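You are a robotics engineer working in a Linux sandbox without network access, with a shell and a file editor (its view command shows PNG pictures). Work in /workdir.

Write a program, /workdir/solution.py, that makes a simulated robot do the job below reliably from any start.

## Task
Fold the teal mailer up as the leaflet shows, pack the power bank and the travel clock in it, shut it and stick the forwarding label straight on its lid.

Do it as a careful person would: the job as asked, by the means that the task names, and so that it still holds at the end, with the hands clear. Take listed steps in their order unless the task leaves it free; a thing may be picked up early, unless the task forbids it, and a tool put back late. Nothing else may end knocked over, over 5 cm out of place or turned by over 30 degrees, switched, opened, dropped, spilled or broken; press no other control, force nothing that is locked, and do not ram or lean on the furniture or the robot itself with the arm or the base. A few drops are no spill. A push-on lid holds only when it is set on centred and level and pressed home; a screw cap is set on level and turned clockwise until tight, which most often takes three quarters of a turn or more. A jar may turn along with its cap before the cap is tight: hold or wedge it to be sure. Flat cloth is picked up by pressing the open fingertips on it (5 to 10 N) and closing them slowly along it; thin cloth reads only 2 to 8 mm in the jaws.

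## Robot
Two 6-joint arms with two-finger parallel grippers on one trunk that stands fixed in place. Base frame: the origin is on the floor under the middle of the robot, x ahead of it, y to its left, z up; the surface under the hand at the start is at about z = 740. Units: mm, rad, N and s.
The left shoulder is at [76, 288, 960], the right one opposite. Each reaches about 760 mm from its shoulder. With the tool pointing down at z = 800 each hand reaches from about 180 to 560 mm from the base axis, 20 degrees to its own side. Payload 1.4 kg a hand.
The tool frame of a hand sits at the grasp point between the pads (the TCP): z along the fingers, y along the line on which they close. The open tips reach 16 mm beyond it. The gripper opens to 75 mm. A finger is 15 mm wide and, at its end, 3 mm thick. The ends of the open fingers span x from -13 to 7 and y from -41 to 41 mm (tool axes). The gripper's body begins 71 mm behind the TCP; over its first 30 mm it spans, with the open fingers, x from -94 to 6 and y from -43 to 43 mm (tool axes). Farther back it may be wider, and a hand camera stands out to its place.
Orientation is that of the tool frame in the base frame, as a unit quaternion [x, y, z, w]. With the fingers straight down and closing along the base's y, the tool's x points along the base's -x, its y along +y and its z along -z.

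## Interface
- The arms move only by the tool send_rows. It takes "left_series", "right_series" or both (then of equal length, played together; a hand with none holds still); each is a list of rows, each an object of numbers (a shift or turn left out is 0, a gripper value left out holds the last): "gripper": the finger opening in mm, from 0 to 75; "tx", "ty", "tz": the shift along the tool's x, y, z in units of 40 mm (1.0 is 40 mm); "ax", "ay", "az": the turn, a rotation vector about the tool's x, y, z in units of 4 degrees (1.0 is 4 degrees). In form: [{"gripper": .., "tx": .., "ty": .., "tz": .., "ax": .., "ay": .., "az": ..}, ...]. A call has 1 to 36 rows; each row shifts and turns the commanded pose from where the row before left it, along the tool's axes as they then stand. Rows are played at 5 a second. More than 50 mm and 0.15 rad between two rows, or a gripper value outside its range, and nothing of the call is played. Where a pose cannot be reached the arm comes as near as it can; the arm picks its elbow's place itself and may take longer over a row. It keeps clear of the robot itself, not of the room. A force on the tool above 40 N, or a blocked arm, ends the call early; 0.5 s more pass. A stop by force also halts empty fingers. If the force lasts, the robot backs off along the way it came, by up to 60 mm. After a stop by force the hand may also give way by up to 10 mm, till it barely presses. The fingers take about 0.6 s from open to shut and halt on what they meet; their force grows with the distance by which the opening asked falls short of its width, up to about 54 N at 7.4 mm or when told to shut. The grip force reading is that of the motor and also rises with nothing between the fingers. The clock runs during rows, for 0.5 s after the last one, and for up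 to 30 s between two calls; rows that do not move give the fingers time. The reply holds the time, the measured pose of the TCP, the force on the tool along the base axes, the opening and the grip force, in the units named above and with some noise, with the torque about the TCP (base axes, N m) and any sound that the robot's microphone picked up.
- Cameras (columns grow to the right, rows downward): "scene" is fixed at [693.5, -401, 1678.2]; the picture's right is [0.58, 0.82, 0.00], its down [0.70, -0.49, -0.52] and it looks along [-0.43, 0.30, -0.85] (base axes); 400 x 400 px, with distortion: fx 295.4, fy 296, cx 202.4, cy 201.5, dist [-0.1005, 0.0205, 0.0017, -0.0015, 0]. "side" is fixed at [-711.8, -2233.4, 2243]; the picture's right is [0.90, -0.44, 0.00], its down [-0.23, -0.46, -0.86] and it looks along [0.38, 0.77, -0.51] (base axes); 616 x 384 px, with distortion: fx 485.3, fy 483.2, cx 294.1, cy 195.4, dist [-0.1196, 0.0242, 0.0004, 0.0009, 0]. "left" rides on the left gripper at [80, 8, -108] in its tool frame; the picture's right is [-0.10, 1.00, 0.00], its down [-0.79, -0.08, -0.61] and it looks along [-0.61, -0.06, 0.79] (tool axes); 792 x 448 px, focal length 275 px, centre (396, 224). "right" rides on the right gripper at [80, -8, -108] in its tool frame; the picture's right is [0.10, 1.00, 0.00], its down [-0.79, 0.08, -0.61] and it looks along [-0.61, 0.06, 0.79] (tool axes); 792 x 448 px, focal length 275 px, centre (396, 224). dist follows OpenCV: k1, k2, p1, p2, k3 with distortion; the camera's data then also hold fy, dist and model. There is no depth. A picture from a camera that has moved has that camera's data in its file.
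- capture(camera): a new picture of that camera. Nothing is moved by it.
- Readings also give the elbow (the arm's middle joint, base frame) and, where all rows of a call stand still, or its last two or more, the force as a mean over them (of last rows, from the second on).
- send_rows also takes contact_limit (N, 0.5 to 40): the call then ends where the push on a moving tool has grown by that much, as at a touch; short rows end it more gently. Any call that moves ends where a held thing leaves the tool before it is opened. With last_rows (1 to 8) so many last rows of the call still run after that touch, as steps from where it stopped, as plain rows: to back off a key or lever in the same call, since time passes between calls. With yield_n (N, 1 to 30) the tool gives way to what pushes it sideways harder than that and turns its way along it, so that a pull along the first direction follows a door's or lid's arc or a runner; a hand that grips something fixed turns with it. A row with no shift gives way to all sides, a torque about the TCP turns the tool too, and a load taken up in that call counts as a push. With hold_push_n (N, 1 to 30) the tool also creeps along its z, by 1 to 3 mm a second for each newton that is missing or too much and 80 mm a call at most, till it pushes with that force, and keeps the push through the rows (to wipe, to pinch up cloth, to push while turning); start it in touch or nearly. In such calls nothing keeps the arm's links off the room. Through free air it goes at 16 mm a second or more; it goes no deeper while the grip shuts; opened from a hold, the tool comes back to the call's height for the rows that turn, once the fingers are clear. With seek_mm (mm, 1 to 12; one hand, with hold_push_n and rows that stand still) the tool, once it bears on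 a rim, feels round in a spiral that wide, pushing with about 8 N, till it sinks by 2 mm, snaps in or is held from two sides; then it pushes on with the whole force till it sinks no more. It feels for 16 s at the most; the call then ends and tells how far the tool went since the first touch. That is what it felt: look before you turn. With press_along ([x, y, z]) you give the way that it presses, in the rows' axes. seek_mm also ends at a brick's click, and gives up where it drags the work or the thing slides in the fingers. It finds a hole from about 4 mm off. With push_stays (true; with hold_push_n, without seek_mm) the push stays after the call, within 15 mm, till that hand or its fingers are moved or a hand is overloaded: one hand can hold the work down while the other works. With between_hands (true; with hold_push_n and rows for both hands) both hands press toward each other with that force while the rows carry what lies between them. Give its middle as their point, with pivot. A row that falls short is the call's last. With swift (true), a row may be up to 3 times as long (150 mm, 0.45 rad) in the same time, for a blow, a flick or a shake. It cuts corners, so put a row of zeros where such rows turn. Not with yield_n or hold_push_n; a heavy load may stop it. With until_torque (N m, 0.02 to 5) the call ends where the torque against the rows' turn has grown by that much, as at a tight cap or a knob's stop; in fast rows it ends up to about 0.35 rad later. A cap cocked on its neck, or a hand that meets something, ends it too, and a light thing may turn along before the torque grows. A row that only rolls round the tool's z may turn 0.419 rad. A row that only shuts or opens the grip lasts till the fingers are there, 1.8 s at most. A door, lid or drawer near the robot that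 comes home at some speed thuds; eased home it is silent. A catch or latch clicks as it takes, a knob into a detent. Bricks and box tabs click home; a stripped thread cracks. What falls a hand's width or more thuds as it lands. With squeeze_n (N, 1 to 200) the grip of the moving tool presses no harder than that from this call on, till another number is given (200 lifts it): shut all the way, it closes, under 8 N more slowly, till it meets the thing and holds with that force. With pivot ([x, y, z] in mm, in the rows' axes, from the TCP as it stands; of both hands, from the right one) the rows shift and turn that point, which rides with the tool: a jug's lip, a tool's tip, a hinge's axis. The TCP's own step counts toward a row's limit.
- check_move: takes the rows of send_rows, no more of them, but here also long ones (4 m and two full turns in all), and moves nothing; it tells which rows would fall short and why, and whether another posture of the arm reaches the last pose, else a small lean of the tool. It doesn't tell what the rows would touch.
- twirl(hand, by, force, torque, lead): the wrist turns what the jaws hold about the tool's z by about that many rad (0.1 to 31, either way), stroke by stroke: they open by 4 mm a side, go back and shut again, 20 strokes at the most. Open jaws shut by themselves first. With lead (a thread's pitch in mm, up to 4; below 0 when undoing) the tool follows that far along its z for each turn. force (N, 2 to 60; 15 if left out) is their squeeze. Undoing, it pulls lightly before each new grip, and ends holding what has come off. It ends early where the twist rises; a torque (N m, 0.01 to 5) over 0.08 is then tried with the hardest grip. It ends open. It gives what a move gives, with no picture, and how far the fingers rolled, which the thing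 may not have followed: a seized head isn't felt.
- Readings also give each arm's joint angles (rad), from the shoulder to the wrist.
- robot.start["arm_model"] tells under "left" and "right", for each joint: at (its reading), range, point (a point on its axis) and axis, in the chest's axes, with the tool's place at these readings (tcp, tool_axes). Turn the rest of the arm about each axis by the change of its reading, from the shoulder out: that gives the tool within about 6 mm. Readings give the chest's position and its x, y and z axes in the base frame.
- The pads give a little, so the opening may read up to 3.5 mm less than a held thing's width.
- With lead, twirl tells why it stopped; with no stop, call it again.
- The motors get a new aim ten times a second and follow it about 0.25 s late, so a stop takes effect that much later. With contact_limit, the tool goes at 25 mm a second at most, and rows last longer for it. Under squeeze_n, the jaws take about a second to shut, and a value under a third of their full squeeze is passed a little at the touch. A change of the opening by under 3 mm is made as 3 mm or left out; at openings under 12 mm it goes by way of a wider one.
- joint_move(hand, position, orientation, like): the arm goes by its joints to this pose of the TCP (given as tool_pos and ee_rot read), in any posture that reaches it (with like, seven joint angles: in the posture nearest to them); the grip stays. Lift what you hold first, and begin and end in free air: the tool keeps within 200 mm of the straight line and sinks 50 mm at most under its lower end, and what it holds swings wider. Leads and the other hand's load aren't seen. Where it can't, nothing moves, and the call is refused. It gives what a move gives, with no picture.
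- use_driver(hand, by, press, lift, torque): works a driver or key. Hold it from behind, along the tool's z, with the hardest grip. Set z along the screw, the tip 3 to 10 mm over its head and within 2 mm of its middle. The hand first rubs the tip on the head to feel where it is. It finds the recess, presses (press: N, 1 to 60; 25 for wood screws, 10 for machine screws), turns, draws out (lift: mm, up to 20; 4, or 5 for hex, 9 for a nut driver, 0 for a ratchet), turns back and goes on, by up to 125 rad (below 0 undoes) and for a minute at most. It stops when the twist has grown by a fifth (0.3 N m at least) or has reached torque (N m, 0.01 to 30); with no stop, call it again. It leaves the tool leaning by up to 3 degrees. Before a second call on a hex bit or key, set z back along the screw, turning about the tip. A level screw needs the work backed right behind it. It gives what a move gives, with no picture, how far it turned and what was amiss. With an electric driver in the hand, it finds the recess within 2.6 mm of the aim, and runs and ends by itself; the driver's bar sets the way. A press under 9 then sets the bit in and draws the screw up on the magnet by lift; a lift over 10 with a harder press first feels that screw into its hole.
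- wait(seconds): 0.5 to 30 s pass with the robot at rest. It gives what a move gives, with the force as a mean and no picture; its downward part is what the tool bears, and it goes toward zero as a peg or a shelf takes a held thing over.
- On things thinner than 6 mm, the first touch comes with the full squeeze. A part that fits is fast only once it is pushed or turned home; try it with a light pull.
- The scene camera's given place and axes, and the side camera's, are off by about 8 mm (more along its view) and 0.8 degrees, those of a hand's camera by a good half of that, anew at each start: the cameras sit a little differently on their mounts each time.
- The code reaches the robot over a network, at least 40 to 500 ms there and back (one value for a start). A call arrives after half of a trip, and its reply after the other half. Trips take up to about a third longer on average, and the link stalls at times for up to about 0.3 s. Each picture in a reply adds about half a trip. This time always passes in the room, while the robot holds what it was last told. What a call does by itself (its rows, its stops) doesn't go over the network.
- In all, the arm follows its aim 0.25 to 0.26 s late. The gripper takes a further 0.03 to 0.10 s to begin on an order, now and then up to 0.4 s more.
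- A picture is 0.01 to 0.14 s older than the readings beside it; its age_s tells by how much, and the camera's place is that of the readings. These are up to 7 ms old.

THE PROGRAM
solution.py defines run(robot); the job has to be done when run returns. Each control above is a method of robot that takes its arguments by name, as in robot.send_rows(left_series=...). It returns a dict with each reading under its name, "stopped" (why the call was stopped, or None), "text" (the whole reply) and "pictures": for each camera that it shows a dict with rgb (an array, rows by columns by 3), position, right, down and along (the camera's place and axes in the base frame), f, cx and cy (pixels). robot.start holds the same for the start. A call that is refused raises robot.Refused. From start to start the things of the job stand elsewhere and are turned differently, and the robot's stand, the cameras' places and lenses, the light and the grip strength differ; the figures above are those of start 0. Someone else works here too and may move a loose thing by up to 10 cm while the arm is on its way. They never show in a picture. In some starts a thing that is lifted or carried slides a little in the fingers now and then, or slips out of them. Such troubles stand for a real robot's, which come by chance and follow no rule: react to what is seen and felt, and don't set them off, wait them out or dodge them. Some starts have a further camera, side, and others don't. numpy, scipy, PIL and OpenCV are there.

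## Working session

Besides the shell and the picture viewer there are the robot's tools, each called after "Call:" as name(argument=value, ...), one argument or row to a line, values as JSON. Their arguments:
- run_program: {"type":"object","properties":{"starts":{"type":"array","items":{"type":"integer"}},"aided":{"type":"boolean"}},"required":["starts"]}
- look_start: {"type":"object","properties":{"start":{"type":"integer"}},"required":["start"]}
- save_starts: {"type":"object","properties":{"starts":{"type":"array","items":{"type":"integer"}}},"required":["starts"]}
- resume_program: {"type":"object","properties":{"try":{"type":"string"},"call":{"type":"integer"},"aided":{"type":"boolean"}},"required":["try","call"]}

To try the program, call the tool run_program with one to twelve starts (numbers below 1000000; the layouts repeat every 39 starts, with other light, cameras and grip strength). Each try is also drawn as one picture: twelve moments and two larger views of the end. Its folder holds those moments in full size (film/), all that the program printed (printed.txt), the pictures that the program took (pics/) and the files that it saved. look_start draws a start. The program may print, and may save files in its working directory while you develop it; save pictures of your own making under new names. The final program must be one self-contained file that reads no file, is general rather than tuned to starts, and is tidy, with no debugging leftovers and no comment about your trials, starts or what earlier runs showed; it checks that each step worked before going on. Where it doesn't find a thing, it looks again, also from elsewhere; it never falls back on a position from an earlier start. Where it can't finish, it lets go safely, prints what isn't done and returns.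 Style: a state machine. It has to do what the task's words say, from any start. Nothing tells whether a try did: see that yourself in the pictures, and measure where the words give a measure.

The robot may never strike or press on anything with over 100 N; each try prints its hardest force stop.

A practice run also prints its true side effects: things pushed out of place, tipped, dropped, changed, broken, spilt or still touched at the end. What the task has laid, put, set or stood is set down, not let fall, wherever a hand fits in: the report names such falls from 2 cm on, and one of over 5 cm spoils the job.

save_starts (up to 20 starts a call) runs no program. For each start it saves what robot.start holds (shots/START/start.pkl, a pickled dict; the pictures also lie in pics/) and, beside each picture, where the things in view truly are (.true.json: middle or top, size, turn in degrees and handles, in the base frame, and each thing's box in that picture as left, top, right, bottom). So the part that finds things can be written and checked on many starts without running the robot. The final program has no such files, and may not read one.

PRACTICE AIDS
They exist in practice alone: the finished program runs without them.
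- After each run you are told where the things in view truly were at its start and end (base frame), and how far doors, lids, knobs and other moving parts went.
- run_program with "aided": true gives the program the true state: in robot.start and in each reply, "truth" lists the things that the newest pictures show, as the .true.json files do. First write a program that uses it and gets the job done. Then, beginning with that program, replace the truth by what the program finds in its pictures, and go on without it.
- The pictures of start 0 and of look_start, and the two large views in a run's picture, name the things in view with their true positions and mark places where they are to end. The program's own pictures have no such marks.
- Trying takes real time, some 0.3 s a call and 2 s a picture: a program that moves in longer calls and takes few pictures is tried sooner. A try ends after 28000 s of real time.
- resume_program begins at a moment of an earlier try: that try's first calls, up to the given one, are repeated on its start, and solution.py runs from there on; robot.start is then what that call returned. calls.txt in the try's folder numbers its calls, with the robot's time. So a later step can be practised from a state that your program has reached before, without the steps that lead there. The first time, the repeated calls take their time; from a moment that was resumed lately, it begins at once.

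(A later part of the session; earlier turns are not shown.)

Call:
run_program(
  starts=[40,80,83,85,87,127,90,52,54,55,58,59],
  aided=true,
)

```text
start 40: the program ran to its end; ended at 1548 s after 791 calls; force stops 1, the hardest at 40 N; side effects: none; picture: runs/121_start40/film.png
truly, at the start (base frame, mm): teal mailer middle [382.0, 100.0, 741.0], turned -96.0 degrees; power bank middle [653.0, -256.0, 748.0], turned -89.0 degrees; teal mailer inside top [386.0, 100.0, 743.0], turned -96.0 degrees; travel clock middle [351.0, -306.0, 749.0], turned 148.0 degrees; forwarding label middle [413.0, 431.0, 815.0], turned -84.0 degrees; teal mailer front wall middle [294.0, 109.0, 741.0], turned to 0.0 degrees (shut 90.0, open 0.0); teal mailer left front ear middle [306.0, 218.0, 741.0], turned to -0.0 degrees (shut 90.0, open 0.0); teal mailer right inner wall middle [363.0, -88.0, 741.0], turned to 0.0 degrees (shut 90.0, open 0.0); teal mailer right wall top middle [367.0, -54.0, 741.0], turned to -0.0 degrees (shut 90.0, open 0.0); teal mailer left outer wall middle [393.0, 220.0, 741.0], turned to -0.0 degrees (shut 90.0, open 0.0); teal mailer left wall top middle [397.0, 254.0, 741.0], turned to -0.0 degrees (shut 90.0, open 0.0); teal mailer right outer wall middle [370.0, -19.0, 741.0], turned to -0.0 degrees (shut 90.0, open 0.0); teal mailer right front ear middle [285.0, -1.0, 741.0], turned to -0.0 degrees (shut 90.0, open 0.0); teal mailer left inner wall middle [400.0, 288.0, 741.0], turned to 0.0 degrees (shut 90.0, open 0.0); teal mailer back wall middle [469.0, 92.0, 741.0], turned to -0.0 degrees (shut 90.0, open 0.0); teal mailer left back ear middle [479.0, 201.0, 741.0], turned to 0.0 degrees (shut 90.0, open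 0.0)
truly, at the end (base frame, mm): teal mailer middle [444.0, 12.0, 741.0], turned -128.0 degrees; power bank middle [468.0, 28.0, 751.0], turned -129.0 degrees; teal mailer inside top [447.0, 9.0, 743.0], turned -128.0 degrees; travel clock middle [436.0, -18.0, 752.0], turned 53.0 degrees; forwarding label middle [429.0, 3.0, 804.0], turned -131.0 degrees; label feeder middle [442.0, 428.0, 777.0], turned -85.0 degrees; teal mailer right wall top middle [392.0, -56.0, 805.0], turned to 81.9 degrees (shut 90.0, open 0.0); teal mailer right outer wall middle [390.0, -58.0, 773.0], turned to 89.6 degrees (shut 90.0, open 0.0); teal mailer right back ear middle [416.0, -75.0, 771.0], turned to 89.5 degrees (shut 90.0, open 0.0); teal mailer right inner wall middle [394.0, -53.0, 774.0], turned to 97.4 degrees (shut 90.0, open 0.0); teal mailer right lid wing middle [397.0, -50.0, 779.0], turned to 89.6 degrees (shut 90.0, open 0.0); teal mailer right front ear middle [367.0, -36.0, 772.0], turned to 89.5 degrees (shut 90.0, open 0.0); teal mailer front wall middle [399.0, 46.0, 773.0], turned to 89.4 degrees (shut 90.0, open 0.0); teal mailer tuck flap middle [401.0, 45.0, 772.0], turned to 88.2 degrees (shut 90.0, open 0.0); teal mailer left wall top middle [496.0, 79.0, 805.0], turned to 84.3 degrees (shut 90.0, open 0.0); teal mailer left lid wing middle [492.0, 72.0, 779.0], turned to 90.3 degrees (shut 90.0, open 0.0)
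truly, parts that move: teal mailer front wall turns from 90 (shut) to 0 (open) degrees: 0 at the start, 0 to 153.8 on the way, 89.4 at the end; teal mailer left front ear turns from 90 (shut) to 0 (open) degrees: -0 at the start, -49.3 to 172 on the way, 89.5 at the end; teal mailer right inner wall turns from 90 (shut) to 0 (open) degrees: 0 at the start, 0 to 111.1 on the way, 97.4 at the end; teal mailer right wall top turns from 90 (shut) to 0 (open) degrees: -0 at the start, -0.1 to 99.7 on the way, 81.9 at the end; teal mailer left outer wall turns from 90 (shut) to 0 (open) degrees: -0 at the start, -0 to 90.4 on the way, 89.6 at the end; teal mailer left wall top turns from 90 (shut) to 0 (open) degrees: -0 at the start, -0 to 98.7 on the way, 84.3 at the end; teal mailer right outer wall turns from 90 (shut) to 0 (open) degrees: -0 at the start, -0 to 90.4 on the way, 89.6 at the end; teal mailer right front ear turns from 90 (shut) to 0 (open) degrees: -0 at the start, -49.3 to 172 on the way, 89.5 at the end

start 80: the program ran to its end; ended at 1727 s after 836 calls; force stops 2, the hardest at 40 N; side effects: none; picture: runs/121_start80/film.png
truly, at the start (base frame, mm): teal mailer middle [462.0, 54.0, 741.0], turned -120.0 degrees; power bank middle [536.0, -214.0, 748.0], turned -172.0 degrees; teal mailer inside top [465.0, 51.0, 743.0], turned -120.0 degrees; travel clock middle [294.0, -224.0, 749.0], turned 139.0 degrees; forwarding label middle [518.0, 338.0, 815.0], turned -56.0 degrees; teal mailer right inner wall middle [367.0, -110.0, 741.0], turned to 0.0 degrees (shut 90.0, open 0.0); teal mailer right wall top middle [384.0, -80.0, 741.0], turned to -0.0 degrees (shut 90.0, open 0.0); teal mailer right outer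 wall middle [401.0, -50.0, 741.0], turned to -0.0 degrees (shut 90.0, open 0.0); teal mailer right back ear middle [481.0, -85.0, 741.0], turned to -0.0 degrees (shut 90.0, open 0.0); teal mailer right front ear middle [332.0, 2.0, 741.0], turned to -0.0 degrees (shut 90.0, open 0.0); teal mailer front wall middle [386.0, 98.0, 741.0], turned to 0.0 degrees (shut 90.0, open 0.0); teal mailer right lid wing middle [562.0, -121.0, 741.0], turned to 0.0 degrees (shut 90.0, open 0.0); teal mailer left front ear middle [442.0, 192.0, 741.0], turned to -0.0 degrees (shut 90.0, open 0.0); teal mailer back wall middle [538.0, 9.0, 741.0], turned to -0.0 degrees (shut 90.0, open 0.0); teal mailer left outer wall middle [522.0, 157.0, 741.0], turned to -0.0 degrees (shut 90.0, open 0.0); teal mailer lid middle [613.0, -34.0, 741.0], turned to 0.0 degrees (shut 90.0, open 0.0)
truly, at the end (base frame, mm): teal mailer middle [416.0, -39.0, 741.0], turned -132.0 degrees; power bank middle [438.0, -19.0, 751.0], turned -135.0 degrees; travel clock middle [396.0, -68.0, 752.0], turned 43.0 degrees; forwarding label middle [400.0, -48.0, 804.0], turned -133.0 degrees; teal mailer right wall top middle [359.0, -102.0, 805.0], turned to 84.7 degrees (shut 90.0, open 0.0); teal mailer right outer wall middle [357.0, -105.0, 773.0], turned to 89.6 degrees (shut 90.0, open 0.0); teal mailer right inner wall middle [362.0, -99.0, 774.0], turned to 94.7 degrees (shut 90.0, open 0.0); teal mailer right lid wing middle [366.0, -97.0, 779.0], turned to 90.3 degrees (shut 90.0, open 0.0); teal mailer right front ear middle [336.0, -81.0, 772.0], turned to 89.5 degrees (shut 90.0, open 0.0); label feeder middle [552.0, 361.0, 777.0], turned -58.0 degrees; teal mailer lid middle [417.0, -39.0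, 802.0], turned to 91.4 degrees (shut 90.0, open 0.0); teal mailer left front ear middle [450.0, 46.0, 772.0], turned to 89.5 degrees (shut 90.0, open 0.0); teal mailer back wall middle [458.0, -76.0, 773.0], turned to 91.0 degrees (shut 90.0, open 0.0); teal mailer front wall middle [374.0, -1.0, 773.0], turned to 89.4 degrees (shut 90.0, open 0.0); teal mailer tuck flap middle [376.0, -3.0, 772.0], turned to 88.2 degrees (shut 90.0, open 0.0); teal mailer left wall top middle [473.0, 24.0, 805.0], turned to 80.5 degrees (shut 90.0, open 0.0)
truly, parts that move: teal mailer right inner wall turns from 90 (shut) to 0 (open) degrees: 0 at the start, 0 to 110.9 on the way, 94.7 at the end; teal mailer right wall top turns from 90 (shut) to 0 (open) degrees: -0 at the start, -0.1 to 98.7 on the way, 84.7 at the end; teal mailer right outer wall turns from 90 (shut) to 0 (open) degrees: -0 at the start, -0 to 90.4 on the way, 89.6 at the end; teal mailer right back ear turns from 90 (shut) to 0 (open) degrees: -0 at the start, -27.5 to 160.3 on the way, 89.5 at the end; teal mailer right front ear turns from 90 (shut) to 0 (open) degrees: -0 at the start, -54.1 to 172 on the way, 89.5 at the end; teal mailer front wall turns from 90 (shut) to 0 (open) degrees: 0 at the start, 0 to 155.2 on the way, 89.4 at the end; teal mailer right lid wing turns from 90 (shut) to 0 (open) degrees: 0 at the start, 0 to 166.6 on the way, 90.3 at the end; teal mailer left front ear turns from 90 (shut) to 0 (open) degrees: -0 at the start, -54.1 to 166.6 on the way, 89.5 at the end

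start 83: the program ran to its end; ended at 1854 s after 865 calls; force stops 2, the hardest at 40 N; side effects: none; picture: runs/121_start83/film.png
truly, at the start (base frame, mm): teal mailer middle [384.0, 2.0, 741.0], turned -111.0 degrees; power bank middle [559.0, -241.0, 748.0], turned -22.0 degrees; teal mailer inside top [388.0, 1.0, 743.0], turned -111.0 degrees; travel clock middle [378.0, -275.0, 749.0], turned 93.0 degrees; forwarding label middle [374.0, 431.0, 815.0], turned -105.0 degrees; teal mailer left front ear middle [343.0, 136.0, 741.0], turned to -0.0 degrees (shut 90.0, open 0.0); teal mailer front wall middle [303.0, 34.0, 741.0], turned to 0.0 degrees (shut 90.0, open 0.0); teal mailer right front ear middle [264.0, -69.0, 741.0], turned to -0.0 degrees (shut 90.0, open 0.0); teal mailer left outer wall middle [428.0, 114.0, 741.0], turned to -0.0 degrees (shut 90.0, open 0.0); teal mailer left wall top middle [440.0, 147.0, 741.0], turned to 0.0 degrees (shut 90.0, open 0.0); teal mailer right outer wall middle [341.0, -110.0, 741.0], turned to -0.0 degrees (shut 90.0, open 0.0); teal mailer right wall top middle [328.0, -142.0, 741.0], turned to 0.0 degrees (shut 90.0, open 0.0); teal mailer left inner wall middle [453.0, 179.0, 741.0], turned to 0.0 degrees (shut 90.0, open 0.0); teal mailer right inner wall middle [316.0, -174.0, 741.0], turned to 0.0 degrees (shut 90.0, open 0.0); teal mailer left back ear middle [505.0, 74.0, 741.0], turned to 0.0 degrees (shut 90.0, open 0.0); teal mailer right back ear middle [425.0, -132.0, 741.0], turned to 0.0 degrees (shut 90.0, open 0.0)
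truly, at the end (base frame, mm): teal mailer middle [414.0, -25.0, 741.0], turned -129.0 degrees; power bank middle [435.0, -6.0, 751.0], turned -130.0 degrees; teal mailer inside top [417.0, -27.0, 743.0], turned -129.0 degrees; travel clock middle [398.0, -58.0, 752.0], turned 60.0 degrees; forwarding label middle [405.0, -33.0, 804.0], turned -130.0 degrees; label feeder middle [420.0, 419.0, 777.0], turned -105.0 degrees; teal mailer right wall top middle [360.0, -91.0, 805.0], turned to 83.1 degrees (shut 90.0, open 0.0); teal mailer right outer wall middle [358.0, -94.0, 773.0], turned to 89.6 degrees (shut 90.0, open 0.0); teal mailer right back ear middle [384.0, -110.0, 771.0], turned to 89.5 degrees (shut 90.0, open 0.0); teal mailer right inner wall middle [363.0, -88.0, 774.0], turned to 96.2 degrees (shut 90.0, open 0.0); teal mailer right lid wing middle [366.0, -85.0, 779.0], turned to 90.7 degrees (shut 90.0, open 0.0); teal mailer right front ear middle [336.0, -71.0, 772.0], turned to 89.5 degrees (shut 90.0, open 0.0); teal mailer lid middle [414.0, -25.0, 802.0], turned to 91.4 degrees (shut 90.0, open 0.0); teal mailer left front ear middle [442.0, 62.0, 772.0], turned to 89.5 degrees (shut 90.0, open 0.0); teal mailer back wall middle [457.0, -60.0, 773.0], turned to 91.0 degrees (shut 90.0, open 0.0); teal mailer front wall middle [369.0, 11.0, 773.0], turned to 89.4 degrees (shut 90.0, open 0.0)
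truly, parts that move: teal mailer left front ear turns from 90 (shut) to 0 (open) degrees: -0 at the start, -51.6 to 171.4 on the way, 89.5 at the end; teal mailer front wall turns from 90 (shut) to 0 (open) degrees: 0 at the start, 0 to 154.5 on the way, 89.4 at the end; teal mailer right front ear turns from 90 (shut) to 0 (open) degrees: -0 at the start, -51.7 to 172 on the way, 89.5 at the end; teal mailer left outer wall turns from 90 (shut) to 0 (open) degrees: -0 at the start, -0.2 to 90.4 on the way, 89.6 at the end; teal mailer left wall top turns from 90 (shut) to 0 (open) degrees: 0 at the start, 0 to 97.7 on the way, 83.9 at the end; teal mailer right outer wall turns from 90 (shut) to 0 (open) degrees: -0 at the start, -0.2 to 90.4 on the way, 89.6 at the end; teal mailer right wall top turns from 90 (shut) to 0 (open) degrees: 0 at the start, -0.1 to 99.4 on the way, 83.1 at the end; teal mailer left inner wall turns from 90 (shut) to 0 (open) degrees: 0 at the start, 0 to 111.2 on the way, 95.4 at the end

start 85: the program ran to its end; ended at 1764 s after 833 calls; force stops 1, the hardest at 40 N; side effects: none; picture: runs/121_start85/film.png
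truly, at the start (base frame, mm): teal mailer middle [417.0, 8.0, 741.0], turned -67.0 degrees; power bank middle [436.0, -331.0, 748.0], turned -121.0 degrees; teal mailer inside top [421.0, 9.0, 743.0], turned -67.0 degrees; travel clock middle [243.0, -221.0, 749.0], turned 133.0 degrees; forwarding label middle [430.0, 365.0, 815.0], turned -106.0 degrees; teal mailer left front ear middle [294.0, 74.0, 741.0], turned to -0.0 degrees (shut 90.0, open 0.0); teal mailer left outer wall middle [369.0, 118.0, 741.0], turned to -0.0 degrees (shut 90.0, open 0.0); teal mailer left wall top middle [355.0, 150.0, 741.0], turned to 0.0 degrees (shut 90.0, open 0.0); teal mailer right front ear middle [381.0, -128.0, 741.0], turned to -0.0 degrees (shut 90.0, open 0.0); teal mailer left inner wall middle [342.0, 181.0, 741.0], turned to 0.0 degrees (shut 90.0, open 0.0); teal mailer front wall middle [337.0, -27.0, 741.0], turned to 0.0 degrees (shut 90.0, open 0.0); teal mailer right wall top middle [479.0, -134.0, 741.0], turned to 0.0 degrees (shut 90.0, open 0.0); teal mailer right outer wall middle [465.0, -102.0, 741.0], turned to -0.0 degrees (shut 90.0, open 0.0); teal mailer left back ear middle [453.0, 143.0, 741.0], turned to 0.0 degrees (shut 90.0, open 0.0); teal mailer right inner wall middle [492.0, -166.0, 741.0], turned to 0.0 degrees (shut 90.0, open 0.0); teal mailer back wall middle [498.0, 43.0, 741.0], turned to -0.0 degrees (shut 90.0, open 0.0)
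truly, at the end (base frame, mm): teal mailer middle [423.0, 16.0, 741.0], turned -131.0 degrees; power bank middle [451.0, 37.0, 751.0], turned -132.0 degrees; teal mailer inside top [426.0, 14.0, 743.0], turned -131.0 degrees; forwarding label middle [407.0, 6.0, 804.0], turned -130.0 degrees; label feeder middle [443.0, 355.0, 777.0], turned -106.0 degrees; teal mailer right wall top middle [367.0, -48.0, 805.0], turned to 87.4 degrees (shut 90.0, open 0.0); teal mailer right back ear middle [390.0, -68.0, 771.0], turned to 89.5 degrees (shut 90.0, open 0.0); teal mailer right outer wall middle [365.0, -51.0, 773.0], turned to 89.6 degrees (shut 90.0, open 0.0); teal mailer right inner wall middle [369.0, -45.0, 774.0], turned to 91.9 degrees (shut 90.0, open 0.0); teal mailer right lid wing middle [373.0, -43.0, 779.0], turned to 89.1 degrees (shut 90.0, open 0.0); teal mailer right front ear middle [343.0, -27.0, 772.0], turned to 89.5 degrees (shut 90.0, open 0.0); teal mailer front wall middle [380.0, 54.0, 773.0], turned to 89.3 degrees (shut 90.0, open 0.0); teal mailer tuck flap middle [382.0, 52.0, 772.0], turned to 88.2 degrees (shut 90.0, open 0.0); teal mailer left front ear middle [454.0, 101.0, 772.0], turned to 89.5 degrees (shut 90.0, open 0.0); teal mailer left wall top middle [479.0, 81.0, 805.0], turned to 86.0 degrees (shut 90.0, open 0.0); teal mailer left lid wing middle [474.0, 74.0, 779.0], turned to 89.1 degrees (shut 90.0, open 0.0)
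truly, parts that move: teal mailer left front ear turns from 90 (shut) to 0 (open) degrees: -0 at the start, -55.3 to 172 on the way, 89.5 at the end; teal mailer left outer wall turns from 90 (shut) to 0 (open) degrees: -0 at the start, -0.2 to 90.5 on the way, 89.6 at the end; teal mailer left wall top turns from 90 (shut) to 0 (open) degrees: 0 at the start, -0.2 to 98.5 on the way, 86 at the end; teal mailer right front ear turns from 90 (shut) to 0 (open) degrees: -0 at the start, -55.3 to 172 on the way, 89.5 at the end; teal mailer left inner wall turns from 90 (shut) to 0 (open) degrees: 0 at the start, -0.1 to 109.9 on the way, 93.3 at the end; teal mailer front wall turns from 90 (shut) to 0 (open) degrees: 0 at the start, 0 to 155.5 on the way, 89.3 at the end; teal mailer right wall top turns from 90 (shut) to 0 (open) degrees: 0 at the start, 0 to 99.3 on the way, 87.4 at the end; teal mailer right outer wall turns from 90 (shut) to 0 (open) degrees: -0 at the start, -0.2 to 90.4 on the way, 89.6 at the end

start 87: the program ran to its end; ended at 1777 s after 820 calls; force stops 2, the hardest at 40 N; side effects: none; picture: runs/121_start87/film.png
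truly, at the start (base frame, mm): teal mailer middle [479.0, -70.0, 741.0], turned -103.0 degrees; power bank middle [702.0, -319.0, 748.0], turned 24.0 degrees; teal mailer inside top [483.0, -71.0, 743.0], turned -103.0 degrees; travel clock middle [575.0, -404.0, 749.0], turned 93.0 degrees; forwarding label middle [551.0, 298.0, 815.0], turned -84.0 degrees; teal mailer right front ear middle [370.0, -158.0, 741.0], turned to -0.0 degrees (shut 90.0, open 0.0); teal mailer right wall top middle [445.0, -221.0, 741.0], turned to 0.0 degrees (shut 90.0, open 0.0); teal mailer right outer wall middle [453.0, -187.0, 741.0], turned to -0.0 degrees (shut 90.0, open 0.0); teal mailer right inner wall middle [437.0, -254.0, 741.0], turned to 0.0 degrees (shut 90.0, open 0.0); teal mailer left front ear middle [419.0, 57.0, 741.0], turned to -0.0 degrees (shut 90.0, open 0.0); teal mailer front wall middle [394.0, -50.0, 741.0], turned to 0.0 degrees (shut 90.0, open 0.0); teal mailer right back ear middle [539.0, -197.0, 741.0], turned to 0.0 degrees (shut 90.0, open 0.0); teal mailer back wall middle [565.0, -90.0, 741.0], turned to -0.0 degrees (shut 90.0, open 0.0); teal mailer left outer wall middle [506.0, 47.0, 741.0], turned to -0.0 degrees (shut 90.0, open 0.0); teal mailer left wall top middle [514.0, 81.0, 741.0], turned to 0.0 degrees (shut 90.0, open 0.0); teal mailer right lid wing middle [627.0, -207.0, 741.0], turned to 0.0 degrees (shut 90.0, open 0.0)
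truly, at the end (base frame, mm): teal mailer middle [435.0, 2.0, 741.0], turned -131.0 degrees; power bank middle [460.0, 23.0, 751.0], turned 46.0 degrees; teal mailer inside top [438.0, -1.0, 743.0], turned -131.0 degrees; travel clock middle [419.0, -28.0, 752.0], turned 48.0 degrees; forwarding label middle [425.0, -5.0, 804.0], turned -131.0 degrees; teal mailer right wall top middle [379.0, -62.0, 805.0], turned to 87.1 degrees (shut 90.0, open 0.0); teal mailer right back ear middle [402.0, -82.0, 771.0], turned to 89.5 degrees (shut 90.0, open 0.0); teal mailer right outer wall middle [377.0, -65.0, 773.0], turned to 89.6 degrees (shut 90.0, open 0.0); teal mailer right inner wall middle [381.0, -59.0, 774.0], turned to 92.2 degrees (shut 90.0, open 0.0); teal mailer right lid wing middle [385.0, -56.0, 779.0], turned to 91.4 degrees (shut 90.0, open 0.0); teal mailer right front ear middle [355.0, -41.0, 772.0], turned to 89.5 degrees (shut 90.0, open 0.0); teal mailer front wall middle [392.0, 39.0, 773.0], turned to 89.4 degrees (shut 90.0, open 0.0); teal mailer tuck flap middle [395.0, 37.0, 772.0], turned to 88.1 degrees (shut 90.0, open 0.0); teal mailer left front ear middle [467.0, 87.0, 772.0], turned to 89.5 degrees (shut 90.0, open 0.0); label feeder middle [577.0, 302.0, 777.0], turned -86.0 degrees; teal mailer left wall top middle [491.0, 66.0, 805.0], turned to 84.4 degrees (shut 90.0, open 0.0)
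truly, parts that move: teal mailer right front ear turns from 90 (shut) to 0 (open) degrees: -0 at the start, -48 to 170.5 on the way, 89.5 at the end; teal mailer right wall top turns from 90 (shut) to 0 (open) degrees: 0 at the start, -0.1 to 99.4 on the way, 87.1 at the end; teal mailer right outer wall turns from 90 (shut) to 0 (open) degrees: -0 at the start, -0 to 90.4 on the way, 89.6 at the end; teal mailer right inner wall turns from 90 (shut) to 0 (open) degrees: 0 at the start, 0 to 110.7 on the way, 92.2 at the end; teal mailer left front ear turns from 90 (shut) to 0 (open) degrees: -0 at the start, -48 to 167.2 on the way, 89.5 at the end; teal mailer front wall turns from 90 (shut) to 0 (open) degrees: 0 at the start, 0 to 153.5 on the way, 89.4 at the end; teal mailer right back ear turns from 90 (shut) to 0 (open) degrees: 0 at the start, -26.9 to 157.9 on the way, 89.5 at the end; teal mailer back wall turns from 90 (shut) to 0 (open) degrees: -0 at the start, -3.8 to 148.2 on the way, 91 at the end

start 127: the program ran to its end; ended at 1888 s after 849 calls; force stops 1, the hardest at 40 N; side effects: none; picture: runs/121_start127/film.png
truly, at the start (base frame, mm): teal mailer middle [392.0, -75.0, 741.0], turned 45.0 degrees; power bank middle [610.0, -389.0, 748.0], turned -19.0 degrees; teal mailer inside top [389.0, -72.0, 743.0], turned 45.0 degrees; travel clock middle [425.0, -365.0, 749.0], turned -131.0 degrees; forwarding label middle [349.0, 339.0, 815.0], turned -125.0 degrees; teal mailer left front ear middle [376.0, -214.0, 741.0], turned to -0.0 degrees (shut 90.0, open 0.0); teal mailer lid middle [268.0, 48.0, 741.0], turned to 0.0 degrees (shut 90.0, open 0.0); teal mailer left inner wall middle [259.0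, -209.0, 741.0], turned to 0.0 degrees (shut 90.0, open 0.0); teal mailer left wall top middle [283.0, -185.0, 741.0], turned to 0.0 degrees (shut 90.0, open 0.0); teal mailer left outer wall middle [308.0, -160.0, 741.0], turned to -0.0 degrees (shut 90.0, open 0.0); teal mailer tuck flap middle [209.0, 106.0, 741.0], turned to -0.0 degrees (shut 90.0, open 0.0); teal mailer right lid wing middle [339.0, 120.0, 741.0], turned to 0.0 degrees (shut 90.0, open 0.0); teal mailer back wall middle [330.0, -13.0, 741.0], turned to -0.0 degrees (shut 90.0, open 0.0); teal mailer left lid wing middle [198.0, -23.0, 741.0], turned to 0.0 degrees (shut 90.0, open 0.0); teal mailer right back ear middle [408.0, 64.0, 741.0], turned to -0.0 degrees (shut 90.0, open 0.0); teal mailer front wall middle [455.0, -136.0, 741.0], turned to 0.0 degrees (shut 90.0, open 0.0)
truly, at the end (base frame, mm): teal mailer middle [443.0, 0.0, 741.0], turned -129.0 degrees; power bank middle [468.0, 18.0, 751.0], turned -128.0 degrees; teal mailer inside top [446.0, -3.0, 743.0], turned -129.0 degrees; travel clock middle [430.0, -35.0, 752.0], turned -130.0 degrees; forwarding label middle [431.0, -8.0, 804.0], turned -130.0 degrees; label feeder middle [388.0, 312.0, 777.0], turned -126.0 degrees; teal mailer right wall top middle [389.0, -66.0, 805.0], turned to 84.6 degrees (shut 90.0, open 0.0); teal mailer right outer wall middle [387.0, -69.0, 773.0], turned to 89.6 degrees (shut 90.0, open 0.0); teal mailer right back ear middle [414.0, -86.0, 771.0], turned to 89.5 degrees (shut 90.0, open 0.0); teal mailer right inner wall middle [392.0, -63.0, 774.0], turned to 94.8 degrees (shut 90.0, open 0.0); teal mailer right lid wing middle [395.0, -61.0, 779.0], turned to 89.1 degrees (shut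 90.0, open 0.0); teal mailer right front ear middle [365.0, -46.0, 772.0], turned to 89.5 degrees (shut 90.0, open 0.0); teal mailer front wall middle [399.0, 36.0, 773.0], turned to 89.4 degrees (shut 90.0, open 0.0); teal mailer left front ear middle [472.0, 86.0, 772.0], turned to 89.5 degrees (shut 90.0, open 0.0); teal mailer tuck flap middle [401.0, 34.0, 772.0], turned to 88.1 degrees (shut 90.0, open 0.0); teal mailer left wall top middle [496.0, 66.0, 805.0], turned to 82.8 degrees (shut 90.0, open 0.0)
truly, parts that move: teal mailer left front ear turns from 90 (shut) to 0 (open) degrees: -0 at the start, -42.5 to 164.5 on the way, 89.5 at the end; teal mailer lid turns from 90 (shut) to 0 (open) degrees: 0 at the start, -27.6 to 91.5 on the way, 91.5 at the end; teal mailer left inner wall turns from 90 (shut) to 0 (open) degrees: 0 at the start, 0 to 111.2 on the way, 96.5 at the end; teal mailer left wall top turns from 90 (shut) to 0 (open) degrees: 0 at the start, -0.1 to 98.2 on the way, 82.8 at the end; teal mailer left outer wall turns from 90 (shut) to 0 (open) degrees: -0 at the start, -0.1 to 90.4 on the way, 89.6 at the end; teal mailer tuck flap turns from 90 (shut) to 0 (open) degrees: -0 at the start, -0 to 113.8 on the way, 88.1 at the end; teal mailer right lid wing turns from 90 (shut) to 0 (open) degrees: 0 at the start, 0 to 169.4 on the way, 89.1 at the end; teal mailer back wall turns from 90 (shut) to 0 (open) degrees: -0 at the start, -4.6 to 148.7 on the way, 90.9 at the end

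start 90: the program ran to its end; ended at 873 s after 332 calls; force stops 2, the hardest at 73 N; side effects: parcel front is still touched; picture: runs/121_start90/film.png
truly, at the start (base frame, mm): teal mailer middle [288.0, -25.0, 741.0], turned -98.0 degrees; power bank middle [426.0, -331.0, 748.0], turned -103.0 degrees; teal mailer inside top [292.0, -25.0, 743.0], turned -98.0 degrees; travel clock middle [550.0, -218.0, 749.0], turned 86.0 degrees; forwarding label middle [399.0, 234.0, 815.0], turned -55.0 degrees; teal mailer left outer wall middle [305.0, 94.0, 741.0], turned to -0.0 degrees (shut 90.0, open 0.0); teal mailer left wall top middle [310.0, 129.0, 741.0], turned to -0.0 degrees (shut 90.0, open 0.0); teal mailer left inner wall middle [315.0, 163.0, 741.0], turned to 0.0 degrees (shut 90.0, open 0.0); teal mailer left back ear middle [389.0, 72.0, 741.0], turned to 0.0 degrees (shut 90.0, open 0.0); teal mailer left front ear middle [218.0, 96.0, 741.0], turned to -0.0 degrees (shut 90.0, open 0.0); teal mailer right back ear middle [359.0, -146.0, 741.0], turned to -0.0 degrees (shut 90.0, open 0.0); teal mailer right inner wall middle [262.0, -212.0, 741.0], turned to 0.0 degrees (shut 90.0, open 0.0); teal mailer right wall top middle [267.0, -178.0, 741.0], turned to -0.0 degrees (shut 90.0, open 0.0); teal mailer right lid wing middle [447.0, -148.0, 741.0], turned to 0.0 degrees (shut 90.0, open 0.0); teal mailer right outer wall middle [272.0, -144.0, 741.0], turned to -0.0 degrees (shut 90.0, open 0.0); teal mailer back wall middle [376.0, -37.0, 741.0], turned to -0.0 degrees (shut 90.0, open 0.0)
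truly, at the end (base frame, mm): teal mailer middle [397.0, -63.0, 768.0], turned -107.0 degrees; power bank middle [440.0, -437.0, 748.0], turned -111.0 degrees; teal mailer inside top [401.0, -64.0, 769.0], turned -107.0 degrees; travel clock middle [326.0, -505.0, 749.0], turned 69.0 degrees; forwarding label middle [399.0, 234.0, 815.0], turned -55.0 degrees; teal mailer front wall middle [342.0, -47.0, 805.0], turned to 82.4 degrees (shut 90.0, open 0.0); teal mailer right back ear middle [448.0, -193.0, 760.0], turned to 0.7 degrees (shut 90.0, open 0.0); teal mailer left front ear middle [361.0, 59.0, 804.0], turned to -28.0 degrees (shut 90.0, open 0.0); teal mailer right lid wing middle [534.0, -209.0, 752.0], turned to 0.8 degrees (shut 90.0, open 0.0); teal mailer left outer wall middle [431.0, 52.0, 768.0], turned to 0.0 degrees (shut 90.0, open 0.0); teal mailer right wall top middle [352.0, -211.0, 768.0], turned to 0.1 degrees (shut 90.0, open 0.0); teal mailer right outer wall middle [362.0, -178.0, 768.0], turned to 0.0 degrees (shut 90.0, open 0.0); teal mailer right inner wall middle [342.0, -244.0, 768.0], turned to 0.1 degrees (shut 90.0, open 0.0); teal mailer left wall top middle [441.0, 85.0, 768.0], turned to 0.3 degrees (shut 90.0, open 0.0); teal mailer back wall middle [481.0, -88.0, 760.0], turned to 0.1 degrees (shut 90.0, open 0.0); teal mailer lid middle [563.0, -113.0, 752.0], turned to 0.3 degrees (shut 90.0, open 0.0)
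truly, parts that move: teal mailer left outer wall turns from 90 (shut) to 0 (open) degrees: -0 at the start, -0.2 to 1.6 on the way, 0 at the end; teal mailer left wall top turns from 90 (shut) to 0 (open) degrees: -0 at the start, -0.2 to 1.2 on the way, 0.3 at the end; teal mailer left inner wall turns from 90 (shut) to 0 (open) degrees: 0 at the start, 0 to 0.5 on the way, 0.3 at the end; teal mailer left back ear turns from 90 (shut) to 0 (open) degrees: 0 at the start, 0 to 1.4 on the way, 0.9 at the end; teal mailer left front ear turns from 90 (shut) to 0 (open) degrees: -0 at the start, -54.6 to 51.4 on the way, -28 at the end; teal mailer right back ear turns from 90 (shut) to 0 (open) degrees: -0 at the start, -0 to 1.4 on the way, 0.7 at the end; teal mailer right inner wall turns from 90 (shut) to 0 (open) degrees: 0 at the start, 0 to 0.2 on the way, 0.1 at the end; teal mailer right wall top turns from 90 (shut) to 0 (open) degrees: -0 at the start, -0.1 to 0.3 on the way, 0.1 at the end

start 52: the program ran to its end; ended at 1769 s after 788 calls; force stops 0; side effects: none; picture: runs/121_start52/film.png
truly, at the start (base frame, mm): teal mailer middle [319.0, 43.0, 741.0], turned -98.0 degrees; power bank middle [480.0, -292.0, 748.0], turned -128.0 degrees; teal mailer inside top [323.0, 43.0, 743.0], turned -98.0 degrees; travel clock middle [643.0, -163.0, 749.0], turned 102.0 degrees; forwarding label middle [335.0, 374.0, 815.0], turned -62.0 degrees; teal mailer right outer wall middle [303.0, -76.0, 741.0], turned to -0.0 degrees (shut 90.0, open 0.0); teal mailer right wall top middle [298.0, -110.0, 741.0], turned to -0.0 degrees (shut 90.0, open 0.0); teal mailer right inner wall middle [294.0, -144.0, 741.0], turned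 to 0.0 degrees (shut 90.0, open 0.0); teal mailer right back ear middle [390.0, -77.0, 741.0], turned to -0.0 degrees (shut 90.0, open 0.0); teal mailer right front ear middle [218.0, -54.0, 741.0], turned to -0.0 degrees (shut 90.0, open 0.0); teal mailer back wall middle [406.0, 31.0, 741.0], turned to -0.0 degrees (shut 90.0, open 0.0); teal mailer right lid wing middle [479.0, -80.0, 741.0], turned to 0.0 degrees (shut 90.0, open 0.0); teal mailer front wall middle [232.0, 55.0, 741.0], turned to 0.0 degrees (shut 90.0, open 0.0); teal mailer left outer wall middle [335.0, 162.0, 741.0], turned to -0.0 degrees (shut 90.0, open 0.0); teal mailer left front ear middle [248.0, 164.0, 741.0], turned to -0.0 degrees (shut 90.0, open 0.0); teal mailer left wall top middle [340.0, 197.0, 741.0], turned to -0.0 degrees (shut 90.0, open 0.0)
truly, at the end (base frame, mm): teal mailer middle [427.0, 1.0, 741.0], turned -130.0 degrees; power bank middle [449.0, 20.0, 751.0], turned -130.0 degrees; teal mailer inside top [430.0, -1.0, 743.0], turned -130.0 degrees; travel clock middle [411.0, -30.0, 752.0], turned 49.0 degrees; forwarding label middle [418.0, -9.0, 804.0], turned -130.0 degrees; label feeder middle [377.0, 397.0, 777.0], turned -62.0 degrees; teal mailer right wall top middle [372.0, -63.0, 805.0], turned to 84.2 degrees (shut 90.0, open 0.0); teal mailer right back ear middle [395.0, -83.0, 771.0], turned to 89.5 degrees (shut 90.0, open 0.0); teal mailer right outer wall middle [369.0, -66.0, 773.0], turned to 89.6 degrees (shut 90.0, open 0.0); teal mailer right inner wall middle [374.0, -61.0, 774.0], turned to 95.1 degrees (shut 90.0, open 0.0); teal mailer right lid wing middle [378.0, -58.0, 779.0], turned to 89.1 degrees (shut 90.0, open 0.0); teal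 mailer right front ear middle [348.0, -43.0, 772.0], turned to 89.5 degrees (shut 90.0, open 0.0); teal mailer front wall middle [384.0, 38.0, 773.0], turned to 89.4 degrees (shut 90.0, open 0.0); teal mailer tuck flap middle [386.0, 36.0, 772.0], turned to 88.1 degrees (shut 90.0, open 0.0); teal mailer left front ear middle [458.0, 87.0, 772.0], turned to 89.5 degrees (shut 90.0, open 0.0); teal mailer left wall top middle [482.0, 66.0, 805.0], turned to 85.2 degrees (shut 90.0, open 0.0)
truly, parts that move: teal mailer right outer wall turns from 90 (shut) to 0 (open) degrees: -0 at the start, -0.1 to 90.4 on the way, 89.6 at the end; teal mailer right wall top turns from 90 (shut) to 0 (open) degrees: -0 at the start, -0.2 to 99.5 on the way, 84.2 at the end; teal mailer right inner wall turns from 90 (shut) to 0 (open) degrees: 0 at the start, 0 to 111 on the way, 95.1 at the end; teal mailer right back ear turns from 90 (shut) to 0 (open) degrees: -0 at the start, -27.3 to 158 on the way, 89.5 at the end; teal mailer right front ear turns from 90 (shut) to 0 (open) degrees: -0 at the start, -53.8 to 166.5 on the way, 89.5 at the end; teal mailer back wall turns from 90 (shut) to 0 (open) degrees: -0 at the start, -5.6 to 148.1 on the way, 91 at the end; teal mailer right lid wing turns from 90 (shut) to 0 (open) degrees: 0 at the start, 0 to 165.4 on the way, 89.1 at the end; teal mailer front wall turns from 90 (shut) to 0 (open) degrees: 0 at the start, 0 to 155.1 on the way, 89.4 at the end

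start 54: the program ran to its end; ended at 2492 s after 1074 calls; force stops 2, the hardest at 40 N; side effects: none; picture: runs/121_start54/film.png
truly, at the start (base frame, mm): teal mailer middle [446.0, 79.0, 741.0], turned -3.0 degrees; power bank middle [509.0, -249.0, 748.0], turned -55.0 degrees; teal mailer inside top [446.0, 83.0, 743.0], turned -3.0 degrees; travel clock middle [343.0, -341.0, 749.0], turned -69.0 degrees; forwarding label middle [330.0, 414.0, 815.0], turned -68.0 degrees; teal mailer left front ear middle [331.0, -2.0, 741.0], turned to -0.0 degrees (shut 90.0, open 0.0); teal mailer left back ear middle [341.0, 171.0, 741.0], turned to 0.0 degrees (shut 90.0, open 0.0); teal mailer left wall top middle [291.0, 87.0, 741.0], turned to 0.0 degrees (shut 90.0, open 0.0); teal mailer front wall middle [441.0, -9.0, 741.0], turned to 0.0 degrees (shut 90.0, open 0.0); teal mailer left outer wall middle [326.0, 85.0, 741.0], turned to -0.0 degrees (shut 90.0, open 0.0); teal mailer left inner wall middle [257.0, 89.0, 741.0], turned to 0.0 degrees (shut 90.0, open 0.0); teal mailer left lid wing middle [355.0, 259.0, 741.0], turned to 0.0 degrees (shut 90.0, open 0.0); teal mailer back wall middle [451.0, 167.0, 741.0], turned to -0.0 degrees (shut 90.0, open 0.0); teal mailer lid middle [455.0, 253.0, 741.0], turned to 0.0 degrees (shut 90.0, open 0.0); teal mailer right front ear middle [551.0, -14.0, 741.0], turned to -0.0 degrees (shut 90.0, open 0.0); teal mailer tuck flap middle [459.0, 336.0, 741.0], turned to 0.0 degrees (shut 90.0, open 0.0)
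truly, at the end (base frame, mm): teal mailer middle [441.0, -26.0, 741.0], turned -130.0 degrees; power bank middle [469.0, -7.0, 751.0], turned -134.0 degrees; teal mailer inside top [444.0, -29.0, 743.0], turned -130.0 degrees; travel clock middle [425.0, -53.0, 752.0], turned -129.0 degrees; forwarding label middle [429.0, -40.0, 804.0], turned -132.0 degrees; label feeder middle [374.0, 431.0, 777.0], turned -68.0 degrees; teal mailer right wall top middle [386.0, -92.0, 805.0], turned to 84.8 degrees (shut 90.0, open 0.0); teal mailer right outer wall middle [384.0, -94.0, 773.0], turned to 89.6 degrees (shut 90.0, open 0.0); teal mailer right inner wall middle [388.0, -89.0, 774.0], turned to 94.6 degrees (shut 90.0, open 0.0); teal mailer right lid wing middle [392.0, -86.0, 779.0], turned to 90.3 degrees (shut 90.0, open 0.0); teal mailer right front ear middle [362.0, -71.0, 772.0], turned to 89.5 degrees (shut 90.0, open 0.0); teal mailer lid middle [441.0, -27.0, 802.0], turned to 91.5 degrees (shut 90.0, open 0.0); teal mailer left front ear middle [471.0, 59.0, 772.0], turned to 89.5 degrees (shut 90.0, open 0.0); teal mailer front wall middle [397.0, 10.0, 773.0], turned to 89.4 degrees (shut 90.0, open 0.0); teal mailer tuck flap middle [400.0, 8.0, 772.0], turned to 88.1 degrees (shut 90.0, open 0.0); teal mailer back wall middle [483.0, -62.0, 773.0], turned to 90.9 degrees (shut 90.0, open 0.0)
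truly, parts that move: teal mailer left front ear turns from 90 (shut) to 0 (open) degrees: -0 at the start, -50 to 172 on the way, 89.5 at the end; teal mailer left back ear turns from 90 (shut) to 0 (open) degrees: 0 at the start, -27.8 to 158 on the way, 89.5 at the end; teal mailer left wall top turns from 90 (shut) to 0 (open) degrees: 0 at the start, -0.2 to 98.2 on the way, 85.8 at the end; teal mailer front wall turns from 90 (shut) to 0 (open) degrees: 0 at the start, 0 to 154 on the way, 89.4 at the end; teal mailer left outer wall turns from 90 (shut) to 0 (open) degrees: -0 at the start, -0.2 to 90.4 on the way, 89.6 at the end; teal mailer left inner wall turns from 90 (shut) to 0 (open) degrees: 0 at the start, 0 to 111 on the way, 93.5 at the end; teal mailer left lid wing turns from 90 (shut) to 0 (open) degrees: 0 at the start, 0 to 167.9 on the way, 94.6 at the end; teal mailer back wall turns from 90 (shut) to 0 (open) degrees: -0 at the start, -5.7 to 147.9 on the way, 90.9 at the end

start 55: the program ran to its end; ended at 1724 s after 819 calls; force stops 1, the hardest at 40 N; side effects: none; picture: runs/121_start55/film.png
truly, at the start (base frame, mm): teal mailer middle [461.0, 49.0, 741.0], turned -101.0 degrees; power bank middle [460.0, -263.0, 748.0], turned 132.0 degrees; teal mailer inside top [465.0, 48.0, 743.0], turned -101.0 degrees; travel clock middle [686.0, -264.0, 749.0], turned 80.0 degrees; forwarding label middle [543.0, 396.0, 815.0], turned -95.0 degrees; teal mailer left front ear middle [398.0, 174.0, 741.0], turned to -0.0 degrees (shut 90.0, open 0.0); teal mailer front wall middle [375.0, 67.0, 741.0], turned to 0.0 degrees (shut 90.0, open 0.0); teal mailer left outer wall middle [485.0, 167.0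, 741.0], turned to -0.0 degrees (shut 90.0, open 0.0); teal mailer left wall top middle [492.0, 201.0, 741.0], turned to -0.0 degrees (shut 90.0, open 0.0); teal mailer left inner wall middle [498.0, 235.0, 741.0], turned to 0.0 degrees (shut 90.0, open 0.0); teal mailer right front ear middle [354.0, -41.0, 741.0], turned to -0.0 degrees (shut 90.0, open 0.0); teal mailer left back ear middle [568.0, 140.0, 741.0], turned to 0.0 degrees (shut 90.0, open 0.0); teal mailer back wall middle [547.0, 32.0, 741.0], turned to -0.0 degrees (shut 90.0, open 0.0); teal mailer right outer wall middle [437.0, -68.0, 741.0], turned to -0.0 degrees (shut 90.0, open 0.0); teal mailer right wall top middle [430.0, -103.0, 741.0], turned to -0.0 degrees (shut 90.0, open 0.0); teal mailer right back ear middle [524.0, -76.0, 741.0], turned to -0.0 degrees (shut 90.0, open 0.0)
truly, at the end (base frame, mm): teal mailer middle [419.0, 13.0, 741.0], turned -128.0 degrees; teal mailer inside top [422.0, 10.0, 743.0], turned -128.0 degrees; forwarding label middle [405.0, 3.0, 804.0], turned -129.0 degrees; teal mailer right wall top middle [366.0, -55.0, 805.0], turned to 83.4 degrees (shut 90.0, open 0.0); teal mailer right back ear middle [391.0, -74.0, 771.0], turned to 89.5 degrees (shut 90.0, open 0.0); teal mailer right outer wall middle [364.0, -57.0, 773.0], turned to 89.6 degrees (shut 90.0, open 0.0); teal mailer right lid wing middle [373.0, -48.0, 779.0], turned to 91.2 degrees (shut 90.0, open 0.0); teal mailer left front ear middle [447.0, 99.0, 772.0], turned to 89.5 degrees (shut 90.0, open 0.0); teal mailer front wall middle [374.0, 48.0, 773.0], turned to 89.4 degrees (shut 90.0, open 0.0); teal mailer tuck flap middle [377.0, 46.0, 772.0], turned to 88.1 degrees (shut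 90.0, open 0.0); teal mailer left wall top middle [472.0, 80.0, 805.0], turned to 82.1 degrees (shut 90.0, open 0.0); teal mailer left lid wing middle [467.0, 72.0, 779.0], turned to 89.9 degrees (shut 90.0, open 0.0); teal mailer left outer wall middle [474.0, 82.0, 773.0], turned to 89.6 degrees (shut 90.0, open 0.0); teal mailer left inner wall middle [469.0, 77.0, 774.0], turned to 97.2 degrees (shut 90.0, open 0.0); teal mailer lid middle [419.0, 12.0, 802.0], turned to 91.5 degrees (shut 90.0, open 0.0); label feeder middle [591.0, 392.0, 777.0], turned -95.0 degrees
truly, parts that move: teal mailer left front ear turns from 90 (shut) to 0 (open) degrees: -0 at the start, -54.9 to 168.4 on the way, 89.5 at the end; teal mailer front wall turns from 90 (shut) to 0 (open) degrees: 0 at the start, 0 to 155.5 on the way, 89.4 at the end; teal mailer left outer wall turns from 90 (shut) to 0 (open) degrees: -0 at the start, -0.5 to 90.4 on the way, 89.6 at the end; teal mailer left wall top turns from 90 (shut) to 0 (open) degrees: -0 at the start, -0.2 to 98 on the way, 82.1 at the end; teal mailer left inner wall turns from 90 (shut) to 0 (open) degrees: 0 at the start, 0 to 111.5 on the way, 97.2 at the end; teal mailer right front ear turns from 90 (shut) to 0 (open) degrees: -0 at the start, -54.9 to 171.8 on the way, 89.5 at the end; teal mailer left back ear turns from 90 (shut) to 0 (open) degrees: 0 at the start, -27.1 to 163.7 on the way, 89.5 at the end; teal mailer back wall turns from 90 (shut) to 0 (open) degrees: -0 at the start, -5 to 147.4 on the way, 90.9 at the end

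start 58: the program ran to its end; ended at 1650 s after 797 calls; force stops 0; side effects: none; picture: runs/121_start58/film.png
truly, at the start (base frame, mm): teal mailer middle [400.0, 108.0, 741.0], turned 175.0 degrees; power bank middle [579.0, -174.0, 748.0], turned -86.0 degrees; teal mailer inside top [399.0, 104.0, 743.0], turned 175.0 degrees; travel clock middle [351.0, -274.0, 749.0], turned -131.0 degrees; forwarding label middle [551.0, 350.0, 815.0], turned -109.0 degrees; teal mailer right lid wing middle [284.0, -57.0, 741.0], turned to 0.0 degrees (shut 90.0, open 0.0); teal mailer lid middle [384.0, -66.0, 741.0], turned to 0.0 degrees (shut 90.0, open 0.0); teal mailer tuck flap middle [376.0, -148.0, 741.0], turned to 0.0 degrees (shut 90.0, open 0.0); teal mailer right back ear middle [282.0, 31.0, 741.0], turned to 0.0 degrees (shut 90.0, open 0.0); teal mailer right front ear middle [298.0, 204.0, 741.0], turned to -0.0 degrees (shut 90.0, open 0.0); teal mailer right outer wall middle [280.0, 119.0, 741.0], turned to -0.0 degrees (shut 90.0, open 0.0); teal mailer back wall middle [392.0, 20.0, 741.0], turned to -0.0 degrees (shut 90.0, open 0.0); teal mailer right wall top middle [245.0, 122.0, 741.0], turned to -0.0 degrees (shut 90.0, open 0.0); teal mailer right inner wall middle [211.0, 125.0, 741.0], turned to -0.0 degrees (shut 90.0, open 0.0); teal mailer left lid wing middle [484.0, -75.0, 741.0], turned to 0.0 degrees (shut 90.0, open 0.0); teal mailer front wall middle [408.0, 195.0, 741.0], turned to 0.0 degrees (shut 90.0, open 0.0)
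truly, at the end (base frame, mm): teal mailer middle [434.0, -5.0, 741.0], turned -131.0 degrees; power bank middle [460.0, 10.0, 751.0], turned -132.0 degrees; teal mailer inside top [437.0, -8.0, 743.0], turned -131.0 degrees; travel clock middle [422.0, -39.0, 752.0], turned -125.0 degrees; forwarding label middle [425.0, -15.0, 804.0], turned -132.0 degrees; teal mailer right wall top middle [378.0, -69.0, 805.0], turned to 82.4 degrees (shut 90.0, open 0.0); teal mailer right outer wall middle [376.0, -72.0, 773.0], turned to 89.6 degrees (shut 90.0, open 0.0); teal mailer right back ear middle [401.0, -90.0, 771.0], turned to 89.5 degrees (shut 90.0, open 0.0); teal mailer right inner wall middle [381.0, -66.0, 774.0], turned to 96.9 degrees (shut 90.0, open 0.0); teal mailer right lid wing middle [384.0, -64.0, 779.0], turned to 90.6 degrees (shut 90.0, open 0.0); teal mailer front wall middle [391.0, 32.0, 773.0], turned to 89.4 degrees (shut 90.0, open 0.0); teal mailer tuck flap middle [394.0, 30.0, 772.0], turned to 88.1 degrees (shut 90.0, open 0.0); teal mailer left wall top middle [490.0, 59.0, 805.0], turned to 83.2 degrees (shut 90.0, open 0.0); label feeder middle [597.0, 334.0, 777.0], turned -109.0 degrees; teal mailer lid middle [435.0, -6.0, 802.0], turned to 91.4 degrees (shut 90.0, open 0.0); teal mailer left lid wing middle [486.0, 52.0, 779.0], turned to 90.0 degrees (shut 90.0, open 0.0)
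truly, parts that move: teal mailer right lid wing turns from 90 (shut) to 0 (open) degrees: 0 at the start, 0 to 168.8 on the way, 90.6 at the end; teal mailer lid turns from 90 (shut) to 0 (open) degrees: 0 at the start, -24.6 to 91.5 on the way, 91.4 at the end; teal mailer tuck flap turns from 90 (shut) to 0 (open) degrees: 0 at the start, 0 to 110.8 on the way, 88.1 at the end; teal mailer right back ear turns from 90 (shut) to 0 (open) degrees: 0 at the start, -28 to 158.3 on the way, 89.5 at the end; teal mailer right front ear turns from 90 (shut) to 0 (open) degrees: -0 at the start, -51.8 to 164 on the way, 89.5 at the end; teal mailer right outer wall turns from 90 (shut) to 0 (open) degrees: -0 at the start, -0.2 to 90.4 on the way, 89.6 at the end; teal mailer back wall turns from 90 (shut) to 0 (open) degrees: -0 at the start, -2.3 to 148.6 on the way, 91 at the end; teal mailer right wall top turns from 90 (shut) to 0 (open) degrees: -0 at the start, -0.1 to 98.5 on the way, 82.4 at the end

start 59: the program ran to its end; ended at 2016 s after 856 calls; force stops 2, the hardest at 40 N; side effects: none; picture: runs/121_start59/film.png
truly, at the start (base frame, mm): teal mailer middle [416.0, 50.0, 741.0], turned -107.0 degrees; power bank middle [567.0, -238.0, 748.0], turned 3.0 degrees; teal mailer inside top [420.0, 49.0, 743.0], turned -107.0 degrees; travel clock middle [681.0, -166.0, 749.0], turned -28.0 degrees; forwarding label middle [613.0, 314.0, 815.0], turned -115.0 degrees; teal mailer left front ear middle [366.0, 181.0, 741.0], turned to -0.0 degrees (shut 90.0, open 0.0); teal mailer right inner wall middle [361.0, -130.0, 741.0], turned to 0.0 degrees (shut 90.0, open 0.0); teal mailer right wall top middle [371.0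, -98.0, 741.0], turned to -0.0 degrees (shut 90.0, open 0.0); teal mailer left outer wall middle [452.0, 165.0, 741.0], turned to -0.0 degrees (shut 90.0, open 0.0); teal mailer front wall middle [333.0, 76.0, 741.0], turned to 0.0 degrees (shut 90.0, open 0.0); teal mailer left wall top middle [462.0, 198.0, 741.0], turned to -0.0 degrees (shut 90.0, open 0.0); teal mailer right outer wall middle [381.0, -64.0, 741.0], turned to -0.0 degrees (shut 90.0, open 0.0); teal mailer left inner wall middle [472.0, 231.0, 741.0], turned to 0.0 degrees (shut 90.0, open 0.0); teal mailer right back ear middle [467.0, -80.0, 741.0], turned to -0.0 degrees (shut 90.0, open 0.0); teal mailer right front ear middle [301.0, -29.0, 741.0], turned to -0.0 degrees (shut 90.0, open 0.0); teal mailer left back ear middle [532.0, 130.0, 741.0], turned to 0.0 degrees (shut 90.0, open 0.0)
truly, at the end (base frame, mm): teal mailer middle [445.0, 0.0, 741.0], turned -130.0 degrees; power bank middle [468.0, 19.0, 751.0], turned -132.0 degrees; travel clock middle [427.0, -32.0, 752.0], turned -129.0 degrees; forwarding label middle [434.0, -8.0, 804.0], turned -131.0 degrees; teal mailer right wall top middle [390.0, -65.0, 805.0], turned to 81.6 degrees (shut 90.0, open 0.0); teal mailer right back ear middle [414.0, -85.0, 771.0], turned to 89.5 degrees (shut 90.0, open 0.0); teal mailer right outer wall middle [388.0, -68.0, 773.0], turned to 89.6 degrees (shut 90.0, open 0.0); teal mailer right inner wall middle [393.0, -62.0, 775.0], turned to 97.7 degrees (shut 90.0, open 0.0); teal mailer right lid wing middle [397.0, -59.0, 779.0], turned to 92.2 degrees (shut 90.0, open 0.0); teal mailer right front ear middle [366.0, -45.0, 772.0], turned to 89.5 degrees (shut 90.0, open 0.0);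 teal mailer front wall middle [402.0, 36.0, 773.0], turned to 89.4 degrees (shut 90.0, open 0.0); teal mailer tuck flap middle [404.0, 34.0, 772.0], turned to 88.2 degrees (shut 90.0, open 0.0); teal mailer left front ear middle [476.0, 85.0, 772.0], turned to 89.5 degrees (shut 90.0, open 0.0); teal mailer left wall top middle [501.0, 64.0, 805.0], turned to 82.7 degrees (shut 90.0, open 0.0); teal mailer lid middle [446.0, -1.0, 802.0], turned to 91.4 degrees (shut 90.0, open 0.0); teal mailer left lid wing middle [496.0, 57.0, 779.0], turned to 91.9 degrees (shut 90.0, open 0.0)
truly, parts that move: teal mailer left front ear turns from 90 (shut) to 0 (open) degrees: -0 at the start, -52.9 to 164.9 on the way, 89.5 at the end; teal mailer right inner wall turns from 90 (shut) to 0 (open) degrees: 0 at the start, -0.1 to 111.8 on the way, 97.7 at the end; teal mailer right wall top turns from 90 (shut) to 0 (open) degrees: -0 at the start, -0 to 98.4 on the way, 81.6 at the end; teal mailer left outer wall turns from 90 (shut) to 0 (open) degrees: -0 at the start, -1.9 to 90.4 on the way, 89.6 at the end; teal mailer front wall turns from 90 (shut) to 0 (open) degrees: 0 at the start, 0 to 154.9 on the way, 89.4 at the end; teal mailer left wall top turns from 90 (shut) to 0 (open) degrees: -0 at the start, -0.2 to 98.2 on the way, 82.7 at the end; teal mailer right outer wall turns from 90 (shut) to 0 (open) degrees: -0 at the start, -0.2 to 90.4 on the way, 89.6 at the end; teal mailer left inner wall turns from 90 (shut) to 0 (open) degrees: 0 at the start, -0.2 to 111.1 on the way, 96.6 at the end
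```

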